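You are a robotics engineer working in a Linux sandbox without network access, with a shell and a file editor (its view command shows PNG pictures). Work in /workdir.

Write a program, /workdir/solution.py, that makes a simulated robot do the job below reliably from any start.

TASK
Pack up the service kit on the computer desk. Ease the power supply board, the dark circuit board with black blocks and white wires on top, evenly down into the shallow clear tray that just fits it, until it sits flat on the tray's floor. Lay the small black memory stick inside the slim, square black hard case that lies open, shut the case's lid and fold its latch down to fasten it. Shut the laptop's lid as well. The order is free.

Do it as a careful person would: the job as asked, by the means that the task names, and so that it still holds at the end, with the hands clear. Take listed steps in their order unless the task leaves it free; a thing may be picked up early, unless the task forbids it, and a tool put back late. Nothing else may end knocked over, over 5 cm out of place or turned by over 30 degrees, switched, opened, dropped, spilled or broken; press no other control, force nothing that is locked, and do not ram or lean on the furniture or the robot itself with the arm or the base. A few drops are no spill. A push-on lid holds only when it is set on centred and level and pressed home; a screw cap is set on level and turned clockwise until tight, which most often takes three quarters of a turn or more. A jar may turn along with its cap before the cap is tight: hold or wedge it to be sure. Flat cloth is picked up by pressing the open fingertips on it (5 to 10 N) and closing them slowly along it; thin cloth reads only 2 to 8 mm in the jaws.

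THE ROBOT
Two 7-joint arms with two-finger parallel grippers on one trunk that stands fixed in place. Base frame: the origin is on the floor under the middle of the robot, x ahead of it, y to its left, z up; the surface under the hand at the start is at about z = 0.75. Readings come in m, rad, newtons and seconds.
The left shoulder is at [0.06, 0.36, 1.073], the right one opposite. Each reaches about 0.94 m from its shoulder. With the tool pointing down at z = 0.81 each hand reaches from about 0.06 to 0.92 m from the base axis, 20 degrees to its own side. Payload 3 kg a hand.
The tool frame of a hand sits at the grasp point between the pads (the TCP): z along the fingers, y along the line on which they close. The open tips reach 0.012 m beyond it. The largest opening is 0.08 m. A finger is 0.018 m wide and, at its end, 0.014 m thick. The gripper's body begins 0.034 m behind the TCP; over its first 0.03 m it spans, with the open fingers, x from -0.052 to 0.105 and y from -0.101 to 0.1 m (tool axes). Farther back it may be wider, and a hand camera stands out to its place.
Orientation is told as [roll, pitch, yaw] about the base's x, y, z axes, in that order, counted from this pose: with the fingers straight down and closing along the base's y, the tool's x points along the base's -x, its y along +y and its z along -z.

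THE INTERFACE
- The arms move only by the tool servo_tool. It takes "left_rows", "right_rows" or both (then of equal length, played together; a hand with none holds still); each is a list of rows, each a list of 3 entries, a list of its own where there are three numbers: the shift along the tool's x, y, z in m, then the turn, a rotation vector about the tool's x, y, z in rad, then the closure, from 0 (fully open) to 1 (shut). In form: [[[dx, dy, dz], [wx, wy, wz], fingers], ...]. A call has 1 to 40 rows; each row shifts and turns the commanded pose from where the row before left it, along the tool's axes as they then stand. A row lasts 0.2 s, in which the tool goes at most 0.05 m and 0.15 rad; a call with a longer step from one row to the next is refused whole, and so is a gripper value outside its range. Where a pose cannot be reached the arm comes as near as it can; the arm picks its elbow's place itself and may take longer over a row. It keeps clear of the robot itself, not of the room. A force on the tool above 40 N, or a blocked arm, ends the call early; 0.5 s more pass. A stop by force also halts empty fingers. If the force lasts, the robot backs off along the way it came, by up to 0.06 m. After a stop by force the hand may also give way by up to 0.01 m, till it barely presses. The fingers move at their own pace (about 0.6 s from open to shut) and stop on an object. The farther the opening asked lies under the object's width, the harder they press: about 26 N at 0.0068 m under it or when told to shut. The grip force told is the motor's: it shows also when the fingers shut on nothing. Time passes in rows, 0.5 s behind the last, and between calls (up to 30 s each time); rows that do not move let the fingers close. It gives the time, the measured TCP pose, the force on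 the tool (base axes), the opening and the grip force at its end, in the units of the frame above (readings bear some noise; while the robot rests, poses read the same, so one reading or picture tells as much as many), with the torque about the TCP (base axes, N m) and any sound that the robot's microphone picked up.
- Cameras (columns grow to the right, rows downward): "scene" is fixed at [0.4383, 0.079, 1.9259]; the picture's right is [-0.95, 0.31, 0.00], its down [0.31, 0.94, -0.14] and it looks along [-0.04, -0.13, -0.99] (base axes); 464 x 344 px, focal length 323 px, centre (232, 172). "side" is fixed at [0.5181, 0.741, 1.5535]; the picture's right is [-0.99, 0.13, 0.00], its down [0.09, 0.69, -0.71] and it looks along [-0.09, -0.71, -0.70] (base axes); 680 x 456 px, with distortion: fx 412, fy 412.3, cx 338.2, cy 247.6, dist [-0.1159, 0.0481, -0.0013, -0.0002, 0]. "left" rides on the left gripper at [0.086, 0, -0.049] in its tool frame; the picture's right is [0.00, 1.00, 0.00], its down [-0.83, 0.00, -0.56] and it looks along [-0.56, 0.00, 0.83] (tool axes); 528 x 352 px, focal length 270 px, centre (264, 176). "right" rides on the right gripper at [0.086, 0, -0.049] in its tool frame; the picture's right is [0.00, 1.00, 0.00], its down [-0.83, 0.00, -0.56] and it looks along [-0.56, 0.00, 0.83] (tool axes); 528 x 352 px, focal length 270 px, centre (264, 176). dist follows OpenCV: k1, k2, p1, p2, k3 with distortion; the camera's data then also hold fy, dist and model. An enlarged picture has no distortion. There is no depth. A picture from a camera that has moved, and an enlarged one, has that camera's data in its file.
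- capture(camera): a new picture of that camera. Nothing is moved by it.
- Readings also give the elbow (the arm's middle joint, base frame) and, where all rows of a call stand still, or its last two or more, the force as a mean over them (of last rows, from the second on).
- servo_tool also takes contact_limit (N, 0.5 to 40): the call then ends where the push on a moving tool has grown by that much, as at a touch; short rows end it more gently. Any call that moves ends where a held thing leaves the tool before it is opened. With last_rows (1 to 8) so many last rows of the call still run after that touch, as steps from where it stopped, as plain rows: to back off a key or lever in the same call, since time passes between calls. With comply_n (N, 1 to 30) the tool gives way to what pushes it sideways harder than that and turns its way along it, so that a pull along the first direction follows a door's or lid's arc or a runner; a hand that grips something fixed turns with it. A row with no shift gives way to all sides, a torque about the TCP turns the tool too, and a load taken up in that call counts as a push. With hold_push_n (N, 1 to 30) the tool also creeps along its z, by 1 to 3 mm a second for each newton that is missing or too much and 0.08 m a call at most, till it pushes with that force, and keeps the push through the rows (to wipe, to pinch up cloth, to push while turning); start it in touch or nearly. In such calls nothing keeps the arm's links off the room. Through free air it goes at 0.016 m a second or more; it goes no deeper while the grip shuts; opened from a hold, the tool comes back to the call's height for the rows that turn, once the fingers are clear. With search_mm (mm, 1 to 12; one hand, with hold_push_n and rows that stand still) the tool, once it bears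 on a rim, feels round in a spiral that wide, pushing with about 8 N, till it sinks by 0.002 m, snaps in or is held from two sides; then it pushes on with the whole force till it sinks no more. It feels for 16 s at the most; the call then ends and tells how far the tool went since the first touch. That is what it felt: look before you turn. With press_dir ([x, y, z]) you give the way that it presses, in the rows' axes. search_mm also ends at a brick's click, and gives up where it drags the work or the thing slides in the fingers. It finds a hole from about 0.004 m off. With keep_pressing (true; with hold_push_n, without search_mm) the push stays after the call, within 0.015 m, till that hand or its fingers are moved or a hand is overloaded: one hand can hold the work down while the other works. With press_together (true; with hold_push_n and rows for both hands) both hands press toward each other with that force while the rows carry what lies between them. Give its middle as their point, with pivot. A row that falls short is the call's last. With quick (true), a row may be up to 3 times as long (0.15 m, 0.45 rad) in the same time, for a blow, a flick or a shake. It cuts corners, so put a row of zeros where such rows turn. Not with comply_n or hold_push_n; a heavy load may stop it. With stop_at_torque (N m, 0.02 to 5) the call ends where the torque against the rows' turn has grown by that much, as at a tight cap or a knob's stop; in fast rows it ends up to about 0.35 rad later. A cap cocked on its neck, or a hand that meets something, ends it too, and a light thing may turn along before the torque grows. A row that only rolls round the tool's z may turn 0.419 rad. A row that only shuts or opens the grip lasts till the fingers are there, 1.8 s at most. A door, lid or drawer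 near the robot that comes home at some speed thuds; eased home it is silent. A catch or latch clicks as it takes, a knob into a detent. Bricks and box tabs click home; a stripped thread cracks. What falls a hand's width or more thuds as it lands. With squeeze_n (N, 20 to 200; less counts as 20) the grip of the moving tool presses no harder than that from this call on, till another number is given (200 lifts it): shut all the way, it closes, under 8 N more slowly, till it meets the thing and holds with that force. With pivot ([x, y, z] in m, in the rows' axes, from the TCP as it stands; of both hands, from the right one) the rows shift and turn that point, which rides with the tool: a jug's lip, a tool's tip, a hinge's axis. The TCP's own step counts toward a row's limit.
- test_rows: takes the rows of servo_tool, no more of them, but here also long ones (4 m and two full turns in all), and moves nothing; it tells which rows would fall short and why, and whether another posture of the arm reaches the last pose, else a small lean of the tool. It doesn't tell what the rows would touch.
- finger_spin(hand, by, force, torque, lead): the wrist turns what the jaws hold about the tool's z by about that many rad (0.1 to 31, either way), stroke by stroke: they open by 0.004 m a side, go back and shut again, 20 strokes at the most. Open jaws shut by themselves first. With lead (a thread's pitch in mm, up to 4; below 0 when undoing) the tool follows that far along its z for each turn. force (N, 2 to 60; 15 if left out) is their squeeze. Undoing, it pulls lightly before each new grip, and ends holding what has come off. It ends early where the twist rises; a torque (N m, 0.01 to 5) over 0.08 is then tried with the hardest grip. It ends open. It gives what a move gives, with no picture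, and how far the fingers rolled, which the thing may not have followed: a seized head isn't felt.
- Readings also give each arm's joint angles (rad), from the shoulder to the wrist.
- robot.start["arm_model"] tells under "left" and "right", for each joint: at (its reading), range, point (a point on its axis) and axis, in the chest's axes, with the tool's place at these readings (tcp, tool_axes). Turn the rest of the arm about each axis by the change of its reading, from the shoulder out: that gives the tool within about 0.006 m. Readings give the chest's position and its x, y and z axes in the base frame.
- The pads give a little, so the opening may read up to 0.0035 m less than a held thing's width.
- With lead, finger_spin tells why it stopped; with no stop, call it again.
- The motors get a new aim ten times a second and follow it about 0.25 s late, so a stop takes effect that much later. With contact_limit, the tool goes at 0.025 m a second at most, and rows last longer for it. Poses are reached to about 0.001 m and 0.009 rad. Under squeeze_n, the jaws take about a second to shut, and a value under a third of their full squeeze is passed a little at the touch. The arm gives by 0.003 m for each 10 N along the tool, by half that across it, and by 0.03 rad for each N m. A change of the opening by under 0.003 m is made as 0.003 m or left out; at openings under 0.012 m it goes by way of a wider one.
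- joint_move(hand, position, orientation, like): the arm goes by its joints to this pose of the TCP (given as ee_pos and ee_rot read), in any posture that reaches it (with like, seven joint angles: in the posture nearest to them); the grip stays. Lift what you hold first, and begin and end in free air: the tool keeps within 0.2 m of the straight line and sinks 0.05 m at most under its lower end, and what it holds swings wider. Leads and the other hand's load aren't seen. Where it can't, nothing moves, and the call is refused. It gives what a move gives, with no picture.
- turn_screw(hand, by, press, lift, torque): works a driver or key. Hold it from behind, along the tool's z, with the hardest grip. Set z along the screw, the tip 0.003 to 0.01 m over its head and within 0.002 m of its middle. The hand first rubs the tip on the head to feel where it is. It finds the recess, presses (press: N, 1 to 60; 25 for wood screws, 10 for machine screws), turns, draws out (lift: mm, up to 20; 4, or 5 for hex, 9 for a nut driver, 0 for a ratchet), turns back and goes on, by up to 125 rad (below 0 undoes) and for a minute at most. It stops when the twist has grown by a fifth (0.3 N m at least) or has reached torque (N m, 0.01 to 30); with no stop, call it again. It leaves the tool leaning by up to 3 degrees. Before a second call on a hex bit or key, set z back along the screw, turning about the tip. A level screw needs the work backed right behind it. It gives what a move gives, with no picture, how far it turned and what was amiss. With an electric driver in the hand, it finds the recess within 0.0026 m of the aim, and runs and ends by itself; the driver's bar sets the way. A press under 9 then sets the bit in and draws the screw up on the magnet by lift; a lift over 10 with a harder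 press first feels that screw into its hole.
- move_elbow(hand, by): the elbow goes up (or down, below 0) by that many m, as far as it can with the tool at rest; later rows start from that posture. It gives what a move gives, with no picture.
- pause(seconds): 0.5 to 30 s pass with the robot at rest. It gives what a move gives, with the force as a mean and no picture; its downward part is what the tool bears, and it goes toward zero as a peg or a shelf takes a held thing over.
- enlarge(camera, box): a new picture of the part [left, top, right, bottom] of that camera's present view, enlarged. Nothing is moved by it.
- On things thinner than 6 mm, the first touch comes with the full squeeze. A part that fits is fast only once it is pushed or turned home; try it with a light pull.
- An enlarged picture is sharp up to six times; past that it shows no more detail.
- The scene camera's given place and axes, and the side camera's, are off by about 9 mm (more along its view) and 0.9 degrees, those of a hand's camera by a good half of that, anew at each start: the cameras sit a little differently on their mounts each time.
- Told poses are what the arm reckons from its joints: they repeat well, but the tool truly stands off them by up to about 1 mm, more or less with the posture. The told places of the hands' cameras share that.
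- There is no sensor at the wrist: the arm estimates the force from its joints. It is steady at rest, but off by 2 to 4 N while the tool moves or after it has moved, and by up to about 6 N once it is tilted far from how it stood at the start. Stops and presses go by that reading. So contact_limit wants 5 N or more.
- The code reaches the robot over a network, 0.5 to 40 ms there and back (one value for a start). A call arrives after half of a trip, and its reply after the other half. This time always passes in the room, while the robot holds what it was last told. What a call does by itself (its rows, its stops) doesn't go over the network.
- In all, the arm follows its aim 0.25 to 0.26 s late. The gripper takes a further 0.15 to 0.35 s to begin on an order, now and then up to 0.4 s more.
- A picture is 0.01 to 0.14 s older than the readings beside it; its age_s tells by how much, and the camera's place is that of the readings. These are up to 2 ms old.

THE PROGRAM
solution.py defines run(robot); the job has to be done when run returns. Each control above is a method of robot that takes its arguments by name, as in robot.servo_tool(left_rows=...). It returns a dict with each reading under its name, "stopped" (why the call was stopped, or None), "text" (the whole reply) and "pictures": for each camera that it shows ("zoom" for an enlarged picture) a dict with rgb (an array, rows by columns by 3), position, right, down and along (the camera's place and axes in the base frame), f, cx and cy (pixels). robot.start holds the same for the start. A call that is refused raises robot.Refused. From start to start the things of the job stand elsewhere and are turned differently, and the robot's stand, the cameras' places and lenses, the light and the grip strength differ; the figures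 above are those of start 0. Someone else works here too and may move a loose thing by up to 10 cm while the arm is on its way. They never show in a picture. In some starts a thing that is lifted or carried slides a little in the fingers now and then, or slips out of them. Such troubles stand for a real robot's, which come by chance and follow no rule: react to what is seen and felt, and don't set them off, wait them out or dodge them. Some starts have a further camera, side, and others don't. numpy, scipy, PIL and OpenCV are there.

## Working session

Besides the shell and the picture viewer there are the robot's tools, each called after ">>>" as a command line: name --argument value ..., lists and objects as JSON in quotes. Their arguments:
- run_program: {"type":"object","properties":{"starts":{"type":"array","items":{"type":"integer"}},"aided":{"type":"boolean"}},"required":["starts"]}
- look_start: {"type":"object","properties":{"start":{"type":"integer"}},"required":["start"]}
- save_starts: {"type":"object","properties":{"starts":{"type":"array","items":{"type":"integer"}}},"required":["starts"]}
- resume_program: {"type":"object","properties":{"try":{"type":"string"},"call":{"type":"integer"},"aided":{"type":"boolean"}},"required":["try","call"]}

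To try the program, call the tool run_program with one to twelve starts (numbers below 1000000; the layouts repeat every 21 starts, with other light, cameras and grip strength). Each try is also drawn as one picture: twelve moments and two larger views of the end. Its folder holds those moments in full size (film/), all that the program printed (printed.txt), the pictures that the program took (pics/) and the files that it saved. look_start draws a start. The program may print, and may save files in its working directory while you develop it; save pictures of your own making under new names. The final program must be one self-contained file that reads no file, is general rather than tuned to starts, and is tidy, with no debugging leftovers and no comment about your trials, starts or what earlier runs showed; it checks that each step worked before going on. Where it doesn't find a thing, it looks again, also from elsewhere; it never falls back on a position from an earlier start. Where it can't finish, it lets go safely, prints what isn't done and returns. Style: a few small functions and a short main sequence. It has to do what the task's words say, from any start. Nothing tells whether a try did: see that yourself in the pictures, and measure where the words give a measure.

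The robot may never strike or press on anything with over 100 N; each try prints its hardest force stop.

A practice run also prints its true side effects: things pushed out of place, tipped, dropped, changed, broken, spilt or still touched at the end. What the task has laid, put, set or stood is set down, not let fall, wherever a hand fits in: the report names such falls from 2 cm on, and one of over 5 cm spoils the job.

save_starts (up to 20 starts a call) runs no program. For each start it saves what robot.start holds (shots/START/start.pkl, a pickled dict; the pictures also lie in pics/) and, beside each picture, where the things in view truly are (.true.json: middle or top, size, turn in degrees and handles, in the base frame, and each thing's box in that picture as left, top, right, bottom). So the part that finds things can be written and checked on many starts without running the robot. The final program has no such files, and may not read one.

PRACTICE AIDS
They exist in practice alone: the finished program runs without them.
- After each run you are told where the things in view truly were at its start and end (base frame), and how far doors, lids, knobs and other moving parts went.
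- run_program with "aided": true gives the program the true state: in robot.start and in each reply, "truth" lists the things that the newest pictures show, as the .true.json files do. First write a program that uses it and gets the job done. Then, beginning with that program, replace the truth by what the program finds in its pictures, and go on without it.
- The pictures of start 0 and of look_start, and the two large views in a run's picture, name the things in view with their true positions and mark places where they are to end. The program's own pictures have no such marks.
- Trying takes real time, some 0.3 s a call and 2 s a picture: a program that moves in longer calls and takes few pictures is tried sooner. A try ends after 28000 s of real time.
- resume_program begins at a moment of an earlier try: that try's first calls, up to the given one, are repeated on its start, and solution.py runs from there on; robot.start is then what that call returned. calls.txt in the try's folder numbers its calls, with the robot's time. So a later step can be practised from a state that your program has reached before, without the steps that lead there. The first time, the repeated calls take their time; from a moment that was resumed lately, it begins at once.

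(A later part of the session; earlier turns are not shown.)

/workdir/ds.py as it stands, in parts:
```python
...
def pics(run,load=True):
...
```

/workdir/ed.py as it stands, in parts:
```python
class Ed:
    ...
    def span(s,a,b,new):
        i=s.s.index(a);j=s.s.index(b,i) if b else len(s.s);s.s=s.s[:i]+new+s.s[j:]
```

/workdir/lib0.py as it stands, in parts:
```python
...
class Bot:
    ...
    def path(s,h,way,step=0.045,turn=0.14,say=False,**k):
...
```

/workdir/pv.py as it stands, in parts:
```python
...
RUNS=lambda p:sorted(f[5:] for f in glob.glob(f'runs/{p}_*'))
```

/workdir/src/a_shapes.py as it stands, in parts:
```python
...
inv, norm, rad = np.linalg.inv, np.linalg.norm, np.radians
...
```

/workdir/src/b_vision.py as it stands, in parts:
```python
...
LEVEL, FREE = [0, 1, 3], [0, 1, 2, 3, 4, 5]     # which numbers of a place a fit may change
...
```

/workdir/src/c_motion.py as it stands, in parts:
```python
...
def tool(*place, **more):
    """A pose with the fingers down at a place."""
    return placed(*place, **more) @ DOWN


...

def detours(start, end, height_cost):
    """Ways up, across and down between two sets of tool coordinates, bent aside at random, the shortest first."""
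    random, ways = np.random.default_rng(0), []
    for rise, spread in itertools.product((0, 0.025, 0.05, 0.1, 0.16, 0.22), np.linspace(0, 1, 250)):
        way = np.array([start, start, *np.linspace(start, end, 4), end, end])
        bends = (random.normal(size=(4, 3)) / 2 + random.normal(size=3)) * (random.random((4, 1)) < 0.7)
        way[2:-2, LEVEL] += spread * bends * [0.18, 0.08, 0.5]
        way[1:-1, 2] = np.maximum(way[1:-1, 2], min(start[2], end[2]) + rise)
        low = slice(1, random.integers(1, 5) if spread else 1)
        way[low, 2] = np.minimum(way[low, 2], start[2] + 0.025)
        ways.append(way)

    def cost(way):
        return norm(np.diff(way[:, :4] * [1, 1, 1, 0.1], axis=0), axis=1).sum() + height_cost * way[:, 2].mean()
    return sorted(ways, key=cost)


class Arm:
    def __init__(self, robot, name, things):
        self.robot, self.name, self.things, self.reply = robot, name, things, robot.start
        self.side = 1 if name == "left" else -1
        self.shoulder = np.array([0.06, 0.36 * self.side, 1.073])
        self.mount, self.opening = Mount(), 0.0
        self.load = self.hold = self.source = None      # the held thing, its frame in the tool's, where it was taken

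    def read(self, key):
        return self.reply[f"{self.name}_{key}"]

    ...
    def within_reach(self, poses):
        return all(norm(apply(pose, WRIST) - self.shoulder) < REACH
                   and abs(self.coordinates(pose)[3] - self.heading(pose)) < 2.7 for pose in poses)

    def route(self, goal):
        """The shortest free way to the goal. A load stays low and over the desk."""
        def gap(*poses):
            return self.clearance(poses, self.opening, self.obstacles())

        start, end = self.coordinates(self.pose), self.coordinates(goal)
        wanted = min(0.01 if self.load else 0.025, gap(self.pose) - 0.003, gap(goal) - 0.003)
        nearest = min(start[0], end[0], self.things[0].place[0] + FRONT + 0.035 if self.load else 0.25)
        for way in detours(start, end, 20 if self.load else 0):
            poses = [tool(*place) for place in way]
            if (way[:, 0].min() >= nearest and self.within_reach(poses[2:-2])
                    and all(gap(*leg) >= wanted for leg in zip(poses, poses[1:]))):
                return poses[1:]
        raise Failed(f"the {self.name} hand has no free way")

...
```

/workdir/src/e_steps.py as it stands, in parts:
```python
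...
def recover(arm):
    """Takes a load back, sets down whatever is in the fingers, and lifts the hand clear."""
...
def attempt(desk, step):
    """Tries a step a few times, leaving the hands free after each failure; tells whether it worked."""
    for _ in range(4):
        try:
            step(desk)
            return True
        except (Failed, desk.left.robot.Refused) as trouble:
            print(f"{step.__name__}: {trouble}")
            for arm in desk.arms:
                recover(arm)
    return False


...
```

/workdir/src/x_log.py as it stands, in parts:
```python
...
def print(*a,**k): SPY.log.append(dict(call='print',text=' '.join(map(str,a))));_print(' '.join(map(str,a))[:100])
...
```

```bash
cd /workdir && cat build.sh ed.py rep.py ds.py pv.py src/x_log.py src/x_t2.py; cat offplan.py; ls runs
```

```text
#!/bin/bash
cd /workdir/src; cat a_shapes.py b_vision.py c_motion.py d_desk.py e_steps.py "$@" > ../solution.py; python3 -m pyflakes ../solution.py 2>/dev/null | grep -v "redefinition\|imported but" | head; python3 -c "exec(open('/workdir/solution.py').read())"; wc -l ../solution.py
class Ed:
    def __init__(s,f): s.f='/workdir/src/'+f
    def __enter__(s): s.s=open(s.f).read();return s
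    def __exit__(s,t,*a):
        if t is None: open(s.f,'w').write(s.s)
    def __call__(s,a,b):
        assert a in s.s,a
        s.s=s.s.replace(a,b)
    def span(s,a,b,new):
        i=s.s.index(a);j=s.s.index(b,i) if b else len(s.s);s.s=s.s[:i]+new+s.s[j:]
# summary of tries: outcome, elbow gap, worst fit errors and shares, slides
exec(open('pv.py').read())
from show import st
for run in sorted(sum((RUNS(a) for a in sys.argv[1].split(',')),[]),key=lambda r:int(r.split('start')[1])):
    L=pickle.load(open(f'runs/{run}/log.pkl','rb'));C=[e for e in L if 'o' in e];T=C[-1]['T'];wall=T['laptop lid']['pivot'][1]-.72
    gap=min(e['o']['right_elbow'][1]-wall for e in C if 'right_elbow' in e['o'])
    F=lambda n:placed(*tplace(T,n));b=place_of(inv(F('tray'))@F('board'));s=place_of(inv(F('case'))@F('stick'))
    ok=abs(b[:2]).max()<.009 and b[2]<.0055 and abs(s[:2]).max()<.06 and s[2]<.006 and all(abs(T[n]['now'])<2 for n in('laptop lid','hard tool wallet lid','hard tool wallet latch'))
    W={}
    for e in L:
        if e['call']=='fit' and e['learn']:
            d=norm((e['place']-tplace(e['T'],e['name']))[:2])*1e3;w=W.setdefault(e['name'][0]+'s'*e['shut'],[0,1]);w[0]=max(w[0],d);w[1]=min(w[1],share(e['tally']))
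    cf=[(np.prod(e['tally'][0]/e['tally'][1]),norm((e['place']-e['before'])[:2])*1e3) for e in L if e['call']=='fit' and e['who']=='confirm' and e['tally'][1].min()>=5 and norm((e['before']-tplace(e['T'],e['name']))[:2])<.005]
    press=[v for e in C for k,v in e['o'].items() if 'hardest' in k]
    print(run[9:],'OK' if ok else 'FAIL','elbow %.0f'%(gap*1e3),'seat %.0f,%.0f'%tuple(b[:2]*1e3),' '.join(f'{k}{v[0]:.0f}/{v[1]*100:.0f}' for k,v in W.items()),'conf %.2f %.1f'%(min(c[0] for c in cf),max(c[1] for c in cf)) if cf else '',*press[-1:])
    prev=None
    for k,e in enumerate(C):
        if e['call']!='servo_tool': continue
        h='left' if 'left_rows' in e['args'] else 'right';o=e['o'];w=o[h+'_width']
        n='board' if abs(w-.07)<.002 else 'stick' if abs(w-.0175)<.002 else None
        if not n or NM[n] not in e['seen']: prev=prev if n else None;continue
        t=st(e['T'],n);rel=np.r_[Rotation.from_euler('z',-o[h+'_ee_rot'][2]).apply(np.array(t[:3])-o[h+'_ee_pos'])*1e3,t[4]]
        if prev is not None and abs(rel-prev).max()>2.5: print('    slide',k,n,e['stack'][-3],(rel-prev).round())
        prev=rel
# pictures of a try with their log entries
import pickle,glob,json,cv2,numpy as np
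def pics(run,load=True):
    L=[e for e in pickle.load(open(f'runs/{run}/log.pkl','rb')) if 'o' in e]
    F=[f for f in sorted(glob.glob(f'runs/{run}/pics/*.png'),key=lambda f:int(f.split('/')[-1].split('_')[0])) if '/000_' not in f]
    out=[];last=None
    for k,e in enumerate(L):
        if 'right_ee_pos' in e['o']: last=e['o']
        if e['call'] in('capture','enlarge'): out.append(dict(e,k=k,o=last,hand=e['args']['camera'],tag='/'.join(e['stack'])))
    assert len(out)==len(F),(len(out),len(F))
    for c,f in zip(out,F):
        c['file']=f
        if load: c.update(json.load(open(f.replace('.png','.json'))));c['rgb']=cv2.imread(f)[...,::-1].copy()
    return out
# offline perception helpers
import sys,time,pickle,ds,glob
from multiprocessing import Pool
from mont import mont
exec(open('src/a_shapes.py').read()+open('src/b_vision.py').read())
cv2.setNumThreads(1);import os;POW=float(os.environ.get("POW",3))
NM={'case':'hard tool wallet','board':'power supply board','tray':'parts tray','stick':'memory stick'}
def tplace(T,n):
    if n=='laptop': return np.array([*T['laptop lid']['pivot'][:2],DESK,0,0,0])
    t=T[NM[n]];return np.array([*(t.get('centre') or t['top'])[:2],t['foot_top_z'][0] if n in('stick','board') else DESK,rad(t['yaw']),0,0])
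def mk(c,m):
    h=c['hand'];o=c['o'];w=o[h+'_width']/2
    F=shift(*o[h+'_ee_pos'])@turn(*Rotation.from_euler('xyz',o[h+'_ee_rot']).as_rotvec())@np.diag([-1.,1,-1,1])
    v=View(c,m,[apply(F,[[x,s*(w+y),z] for x in(-.011,.011) for y,z in((-.001,.013),(.016,.013),(-.001,-.04),(.035,-.04))]) for s in(-1,1)]);v.c=c;return v
def err(t,T):
    d=t.place-tplace(T,t.name);return f'{t.name[:2]} {d[0]*1e3:4.1f} {d[1]*1e3:4.1f} {np.degrees(wrap(d[3],PI if t.name=="tray" else 2*PI)):4.1f}'
def draw(v,things,sc=1.5,gamma=.6):
    im=cv2.resize((255*(v.c['rgb'][...,::-1]/255)**gamma).astype(np.uint8),None,fx=sc,fy=sc,interpolation=cv2.INTER_CUBIC)
    for t in things:
        P,N,W=outline(v,t,[x for x in things if x is not t])
        if not len(P): continue
        for u in v.project(apply(t.frame,P)): cv2.circle(im,tuple(np.int32(((u+.5)*sc-.5)*16).tolist()),16,(255,0,255),-1,16,4)
        m=Match(v,t,.003,P,N,W)
        for u in v.project(apply(t.frame,m.points[m.good&(abs(m.misfit())<2.5)])): cv2.circle(im,tuple(np.int32(((u+.5)*sc-.5)*16).tolist()),18,(0,255,0),-1,16,4)
    return im
RUNS=lambda p:sorted(f[5:] for f in glob.glob(f'runs/{p}_*'))


# ======== development harness
import pickle, sys, time, traceback
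NM={'case':'hard tool wallet','board':'power supply board','tray':'parts tray','stick':'memory stick','laptop':'laptop lid','lid':'hard tool wallet lid','latch':'hard tool wallet latch'}
class Spy:
    def __init__(s,r): s.r=r;s.start=r.start;s.Refused=r.Refused;s.T={};s.log=[];s.note('start',{},r.start)
    def note(s,n,k,o):
        for t in o.get('truth') or []:
            if t['name'] in NM.values(): s.T[t['name']]=t
        f=sys._getframe(2);st=[]
        while f and f.f_code.co_name!='run': st.append(f.f_code.co_name);f=f.f_back
        s.log.append(dict(call=n,args=k,stack=st[::-1],T=dict(s.T),seen=[t['name'] for t in o.get('truth') or []],o={a:b for a,b in o.items() if a not in('pictures','truth')}))
    def __getattr__(s,n):
        def f(**k):
            o=getattr(s.r,n)(**k);s.note(n,k,o);return o
        return f
def tplace(T,n):
    if n=='laptop': return np.array([*T['laptop lid']['pivot'][:2],DESK,0,0,0])
    t=T[NM[n]];return np.array([*(t.get('centre') or t['top'])[:2],DESK,rad(t['yaw']),0,0])
_fit=fit
def fit(t,views,others,loose=LEVEL,learn=False):
    p=t.place.copy();r=_fit(t,views,others,loose,learn);who=sys._getframe(1).f_code.co_name
    if who!='<lambda>' and 'SPY' in globals(): SPY.log.append(dict(call='fit',who=who,name=t.name,before=p,place=t.place.copy(),tally=r,views=len(views),learn=learn,loose=len(loose),mount=views[0].mount.offset.copy(),firm=views[0].mount.firmness.copy(),shut=t.parts is SHUT_CASE,T=dict(SPY.T),others={o.name:(o.place.copy(),o.parts[1%len(o.parts)].corners[:,2].max()<.05) for o in others}))
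    return r
_run=run;_print=print
def print(*a,**k): SPY.log.append(dict(call='print',text=' '.join(map(str,a))));_print(' '.join(map(str,a))[:100])
def say(*a): SPY.log.append(dict(call='say',text=' '.join(map(str,a))))
def run(robot):
    global SPY;SPY=Spy(robot)
    try: _run(SPY)
    except Exception: say(traceback.format_exc());print('CRASH',traceback.format_exc()[-150:])
    SPY.capture(camera='scene');pickle.dump(SPY.log,open('log.pkl','wb'))
def _run(robot):
    desk=Desk(robot);desk.survey();g=np.random.default_rng(int(robot.start['left_ee_pos'][0]*1e4))
    shut_laptop(desk);st=desk.stick
    grasps=[(0.015/(o-0.018),o,descent(tool(0,-.004,0.0145,yaw),0.1)) for o in (.04,.032,.026) for yaw in QUARTERS[1::2]]
    arm=desk.right if desk.right.rank(st,grasps,desk.right.obstacles(st)) else desk.left
    for tgt,x,y,z in ((desk.laptop,-.15,g.uniform(-.1,.1),.029),(desk.case,0,-.01,.003)):
        pick(desk,arm,st,grasps);put(arm,approach(desk,arm,tgt,[(g.random()*3,.03,descent(tool(x,y,z+.0145,yaw),.03)) for yaw in np.arange(12)*PI/6])[-1],.012)
        desk.tour(st.place+g.normal(size=6)*.02,.28);arm=desk.right
    shut_case(desk);b=desk.board;gr=[(0,0.08,descent(tool(-0.009,0,.034,yaw),0.1)) for yaw in (0,PI)]
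    pick(desk,arm,b,gr);a=g.uniform(0,2*PI)
    p=approach(desk,arm,desk.tray,[(k,.08,descent(shift(.035*np.cos(a+k),.03*np.sin(a+k),.024)@turn(z=yaw+g.normal()*.15)@inv(arm.hold),.02)) for yaw in (0,PI) for k in range(6)])[-1]
    arm.touch(p);let_go(arm);arm.look();say(robot.T['power supply board'])
    attempt(desk,seat_board);attempt(desk,fasten_latch)
# kinematic dry run of the planner
exec(open('off.py').read())
from multiprocessing import Pool
def setp(a,p):
    a.reply=dict(a.reply);a.reply[a.name+'_ee_pos']=p[:3,3].tolist();a.reply[a.name+'_ee_rot']=Rotation.from_matrix((p@DOWN)[:3,:3]).as_euler('xyz').tolist()
    if a.load: a.load.place=place_of(a.pose@a.hold)
def servo(a,poses,step,**k):
    if 'hold_push_n' in k: t=sys._getframe(1).f_locals['thing'];d=(poses[-1]-a.pose)[:2,3];t.place[:2]+=d;OUT.append(f'drag {t.name} {norm(d)*1e3:.0f}')
    if a.load:
        for p,q in zip([a.pose,*poses],poses):
            if (q@a.hold)[2,3]>DESK+.05: HIGH[a.load.name]=HIGH.get(a.load.name,0)+norm((p-q)[:3,3])
    setp(a,poses[-1]);a.reply['heard']='click'
def touch(a,p,force=6): setp(a,p);return 0
def grip(a,o,**k):
    a.opening=o;a.reply=dict(a.reply);a.reply[a.name+'_width']=o
    if 'squeeze_n' in k: t=sys._getframe(1).f_locals['thing'];a.reply[a.name+'_width']=t.width;OUT.append(a.name[0]+':'+t.name)
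Arm.servo=servo;Arm.touch=touch;Arm.grip=grip;Arm.tuck_elbow=lambda a:None;Arm.look=lambda a:1;drift=lambda a,b:0
def locate(d,t,v,area):
    NV.append(len(v))
    if t.place is None: t.place=t.true
    return True
Desk.locate=locate;Desk.confirm=lambda *a,**k:0
def print(*a): OUT.append(' '.join(map(str,a)))
def go(n):
    global OUT,Desk,NV,HIGH;OUT=[];NV=[];HIGH={};d=world(n%21);D=Desk;Desk=lambda r:d;Desk.survey=D.survey;t0=time.time()
    if n>20: shuffle(d,n)
    for t in d.things: t.true=t.place;t.place=None
    try: _run(None)
    except Exception as e: OUT.append('CRASH '+traceback.format_exc()[-400:])
    Desk=D
    return f'{n} {time.time()-t0:.0f}s '+''.join(map(str,NV))[:20]+' '+' | '.join(x for x in dict.fromkeys(OUT) if x!='r:board')+''.join(f' high {k} {v:.2f}' for k,v in HIGH.items())
def shuffle(d,n):
    g=np.random.default_rng(n);o=d.laptop.place
    while True:
        for t in (d.case,d.tray,d.board): t.place=o+[g.uniform(-.24,.05 if t is not d.tray else .11),g.uniform(-.64 if t is not d.case else -.5,-.255),0,g.uniform(-PI,PI),0,0]
        if all(min(x.distance(apply(t.frame,p.grid)).min() for p in t.parts for x in d.things if x is not t)>.015 and norm(t.place[:2]-[.06,-.36])<.77 for t in (d.case,d.tray,d.board)): break
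    while True:
        d.stick.place=o+[g.uniform(-.285,-.12),g.uniform(0,.295),0,g.uniform(-PI,PI),0,0]
        if min(x.distance(apply(d.stick.frame,p.grid)+[0,0,.008]).min() for p in d.stick.parts for x in d.things if x is not d.stick)>.006: break
if __name__=='__main__':
    for r in Pool(2).map(go,eval(sys.argv[1]),1): _print(r)
003_start8
004_start8
005_start8
006_start5
007_start0
007_start1
007_start14
007_start16
007_start17
007_start19
007_start2
007_start3
007_start4
007_start5
007_start7
007_start9
008_start0
009_start1
009_start17
009_start18
009_start19
009_start2
009_start3
009_start4
009_start5
009_start6
009_start7
009_start8
009_start9
010_start4
011_start22
011_start23
011_start26
011_start28
011_start31
011_start34
011_start38
011_start39
011_start40
011_start44
011_start52
011_start55
012_start100
012_start101
013_start108
013_start116
013_start117
013_start123
```

View /workdir/start0/pics/000_scene.png

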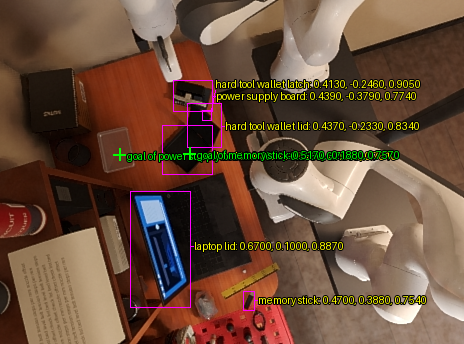

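```bash
cd /workdir && ls runs/013_start108 && cat mont.py && cat > t12.py <<'E'
exec(open('pv.py').read())
ims=[]
for run in RUNS('013'):
    P=[c for c in ds.pics(run) if c['hand']!='scene'][-4:]
    for c in P[:3]: ims.append(c['rgb'][76:276,114:414,::-1])
rows=[np.hstack(ims[i:i+3]) for i in range(0,12,3)]
cv2.imwrite('v/a.png',np.vstack(rows))
E
python3 t12.py
```

```text
calls.txt
film
film.png
log.pkl
pics
printed.txt
solution.py
import sys,cv2,numpy as np
def mont(files,out,cols=3,scale=1.0,gamma=1.0,labels=None):
    ims=[]
    for i,f in enumerate(files):
        im=cv2.imread(f) if isinstance(f,str) else f
        if gamma!=1: im=(255*(im/255.)**gamma).astype(np.uint8)
        im=cv2.resize(im,None,fx=scale,fy=scale,interpolation=cv2.INTER_AREA if scale<1 else cv2.INTER_CUBIC)
        lab=labels[i] if labels else (f.replace('/pics','')[-28:] if isinstance(f,str) else str(i))
        cv2.putText(im,str(lab),(3,12),0,0.4,(0,255,255),1)
        ims.append(im)
    h=max(i.shape[0] for i in ims);w=max(i.shape[1] for i in ims)
    rows=(len(ims)+cols-1)//cols
    M=np.zeros((rows*h,cols*w,3),np.uint8)
    for k,i in enumerate(ims): M[k//cols*h:k//cols*h+i.shape[0],k%cols*w:k%cols*w+i.shape[1]]=i
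    cv2.imwrite(out,M)
if __name__=='__main__':
    mont(sys.argv[5:],sys.argv[1],int(sys.argv[2]),float(sys.argv[3]),float(sys.argv[4]))
```

View /workdir/v/a.png

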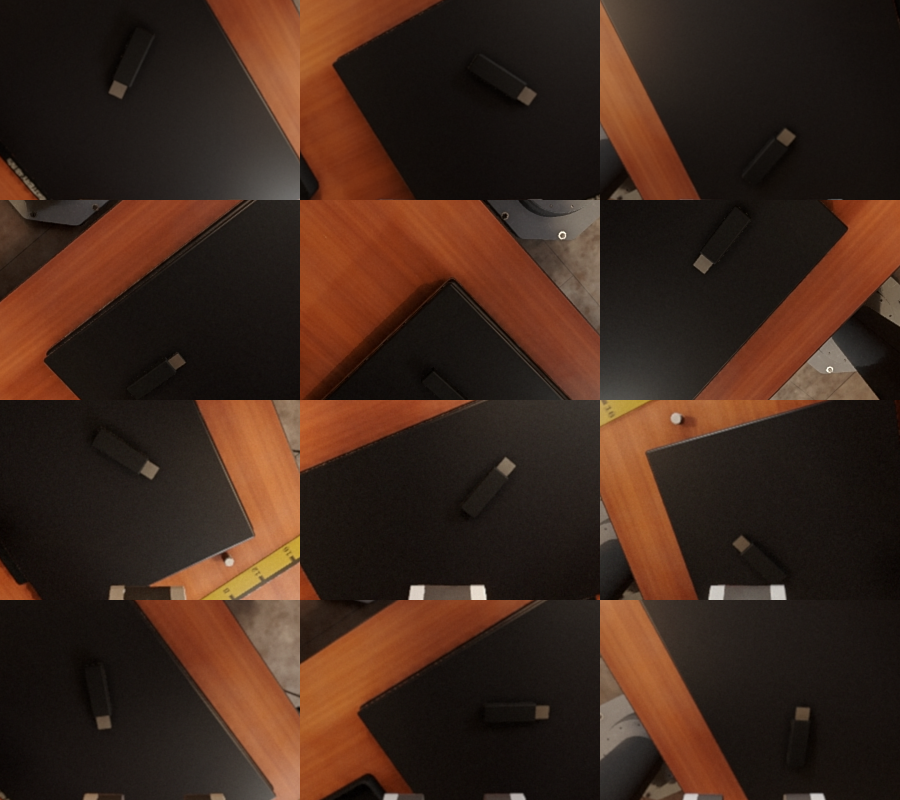

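```bash
cd /workdir && cat > t12.py <<'E'
exec(open('pv.py').read())
import collections
for run in RUNS('011')[:2]+RUNS('012')[:1]:
    print(run,collections.Counter(c['tag'] for c in ds.pics(run,False)))
ims=[]
for run in RUNS('012')+RUNS('011')[:2]:
    P=[c for c in ds.pics(run) if 'shut_case' in c['tag']]
    for c in (P*3)[:3]: ims.append(cv2.resize(c['rgb'][...,::-1],(330,220)))
rows=[np.hstack(ims[i:i+3]) for i in range(0,len(ims),3)]
cv2.imwrite('v/a.png',np.vstack(rows))
E
python3 t12.py
```

```text
011_start22 Counter({'_survey': 12, 'stow_stick/pick': 2, 'seat_board/pick': 2, 'shut_laptop/approach/_confirm': 1, 'shut_laptop/_confirm': 1, 'stow_stick/make_room/approach/_confirm': 1, 'stow_stick/make_room/_confirm': 1, 'stow_stick/pick/approach/_confirm': 1, 'stow_stick/pick/_confirm': 1, 'stow_stick/approach/_confirm': 1, 'stow_stick/_confirm': 1, 'shut_case/approach/_confirm': 1, 'shut_case/_confirm': 1, 'seat_board/make_room/approach/_confirm': 1, 'seat_board/make_room/_confirm': 1, 'seat_board/pick/approach/_confirm': 1, 'seat_board/pick/_confirm': 1, 'seat_board/approach/_confirm': 1, 'seat_board/_confirm': 1, 'fasten_latch/approach/_confirm': 1, 'fasten_latch/_confirm': 1, '': 1})
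011_start23 Counter({'_survey': 12, 'stow_stick/pick': 2, 'seat_board/pick': 2, 'shut_laptop/approach/_confirm': 1, 'shut_laptop/_confirm': 1, 'stow_stick/pick/approach/_confirm': 1, 'stow_stick/pick/_confirm': 1, 'stow_stick/approach/_confirm': 1, 'stow_stick/_confirm': 1, 'shut_case/approach/_confirm': 1, 'shut_case/_confirm': 1, 'seat_board/pick/approach/_confirm': 1, 'seat_board/pick/_confirm': 1, 'seat_board/approach/_confirm': 1, 'seat_board/_confirm': 1, 'fasten_latch/approach/_confirm': 1, 'fasten_latch/_confirm': 1, '': 1})
012_start100 Counter({'attempt/seat_board/find/tour/look': 12, 'attempt/survey/find/tour/look': 8, 'attempt/stow_stick/find/tour/look': 8, 'attempt/shut_case/find/tour/look': 4, 'attempt/fasten_latch/find/tour/look': 4, 'attempt/seat_board/check_hold/look': 2, 'attempt/survey/look': 1, 'attempt/stow_stick/pick/approach/confirm/look': 1, 'attempt/stow_stick/pick/confirm/look': 1, 'attempt/stow_stick/pick/look': 1, 'attempt/stow_stick/approach/confirm/look': 1, 'attempt/shut_case/approach/confirm/look': 1, 'attempt/seat_board/pick/approach/confirm/look': 1, 'attempt/seat_board/pick/confirm/look': 1, 'attempt/seat_board/pick/look': 1, 'attempt/fasten_latch/approach/confirm/look': 1, '': 1})
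```

View /workdir/v/a.png

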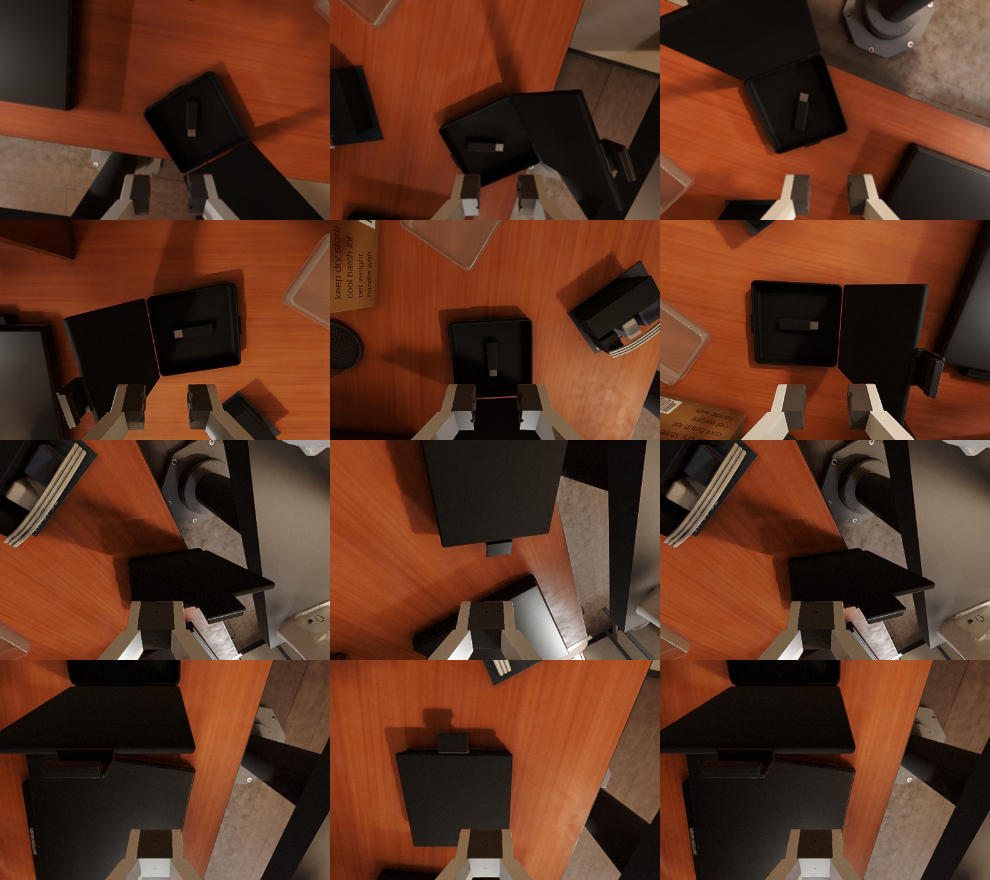

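```bash
cd /workdir && cat > /tmp/e.py <<'E'
import sys;sys.path.insert(0,'/workdir')
from ed import Ed
with Ed('c_motion.py') as e:
    e.span('def detours(','class Arm:','''def detours(start, end, height_cost):
    """Ways up, across and down between two sets of tool coordinates, bent aside at random, the shortest first."""
    random = np.random.default_rng(0)
    rise, spread = np.reshape(np.meshgrid((0, 0.025, 0.05, 0.1, 0.16, 0.22), np.linspace(0, 1, 150)), (2, -1, 1))
    ways = np.tile([start, start, *np.linspace(start, end, 4), end, end], (len(rise), 1, 1))
    bends = random.normal(size=(len(ways), 4, 3)) / 2 + random.normal(size=(len(ways), 1, 3))
    ways[:, 2:-2, LEVEL] += spread[..., None] * bends * (random.random((len(ways), 4, 1)) < 0.7) * [0.18, 0.08, 0.5]
    ways[:, 1:-1, 2] = np.maximum(ways[:, 1:-1, 2], min(start[2], end[2]) + rise)
    late = np.arange(8) < random.integers(1, 5, rise.shape) * (spread > 0)
    ways[late, 2] = np.minimum(ways[late, 2], start[2] + 0.025)
    lengths = norm(np.diff(ways[..., :4] * [1, 1, 1, 0.1], axis=1), axis=2).sum(1)
    return ways[np.argsort(lengths + height_cost * ways[..., 2].mean(1))]


''')
    e('''            poses = [tool(*place) for place in way]
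            if (way[:, 0].min() >= nearest and self.within_reach(poses[2:-2])
                    and all(gap(*leg) >= wanted for leg in zip(poses, poses[1:]))):
                return poses[1:]
''','''            poses = [tool(*place) for place in way]
            if (way[:, 0].min() >= nearest and self.within_reach(poses[2:-2])
                    and all(gap(*leg) >= wanted for leg in zip(poses, poses[1:]))):
                return poses[1:]
''')
with Ed('e_steps.py') as e:
    e('''            for arm in desk.arms:
                recover(arm)
''','''            for arm in desk.arms:
                with contextlib.suppress(Failed, arm.robot.Refused):
                    recover(arm)
''')
E
python3 /tmp/e.py; cat off.py; ./build.sh x_log.py; time python3 offplan.py "range(21)"
```

```text
import pickle,sys
from truth import truth
exec(''.join(open('src/'+f).read() for f in('a_shapes.py','b_vision.py','c_motion.py','d_desk.py','e_steps.py','x_log.py')))
print=_print
class Fake:
    def __init__(s,n): s.start=pickle.load(open(f'shots/{n}/start.pkl','rb'));s.T=truth(n)
    def test_rows(s,**k): return {}
    capture=test_rows;Refused=KeyboardInterrupt
def world(n):
    r=Fake(n);d=Desk(r)
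    for t in d.things[:5]: t.place=tplace(r.T,t.name)
    d.surroundings.place=d.laptop.place;return d
894 ../solution.py
0 12s 144444444444444 l:stick | drag tray 20
1 12s 1444444444444444 drag stick 20 | l:stick | drag tray 20
2 26s 14444444444334 l:stick high stick 0.58
3 12s 14444444444444 l:stick
4 9s 14444444444444 l:stick
5 12s 144444444444444 r:stick | drag board 30
6 12s 144444444444444 drag stick 20 | l:stick
7 10s 144444444444444 l:stick | r:stick
8 14s 144444444444444 l:stick | r:stick
9 9s 14444444442444 r:stick
10 22s 14444444444444 r:stick high stick 0.47
11 11s 14444444444444 l:stick
12 11s 14444444444444 r:stick
13 20s 14444444444444 r:stick high stick 0.53
14 16s 144444444443444 drag stick 20 | l:stick
15 21s 14444444444444 l:stick high stick 0.37
16 11s 14444444444444 r:stick
17 13s 1444444444344444 l:stick | r:stick | drag tray 20 high stick 0.62
18 8s 14444444444444 l:stick
19 19s 14444444444444 l:stick high stick 0.74
20 12s 144444444444444 drag stick 30 | l:stick
real	2m30.148s
user	4m41.732s
sys	0m0.226s
```

```bash
cd /workdir && sed -i 's/np.linspace(0, 1, 150)), (2, -1, 1))/np.linspace(0, 1, 300)), (2, -1, 1))/' src/c_motion.py && ./build.sh x_log.py && python3 offplan.py "[17,2,15,19]"
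```

```text
894 ../solution.py
17 18s 1444444444344444 l:stick | r:stick | drag tray 20 high stick 0.36
2 32s 14444444444334 l:stick high stick 0.78
15 32s 14444444444444 l:stick high stick 0.45
19 29s 14444444444444 l:stick high stick 0.55
```

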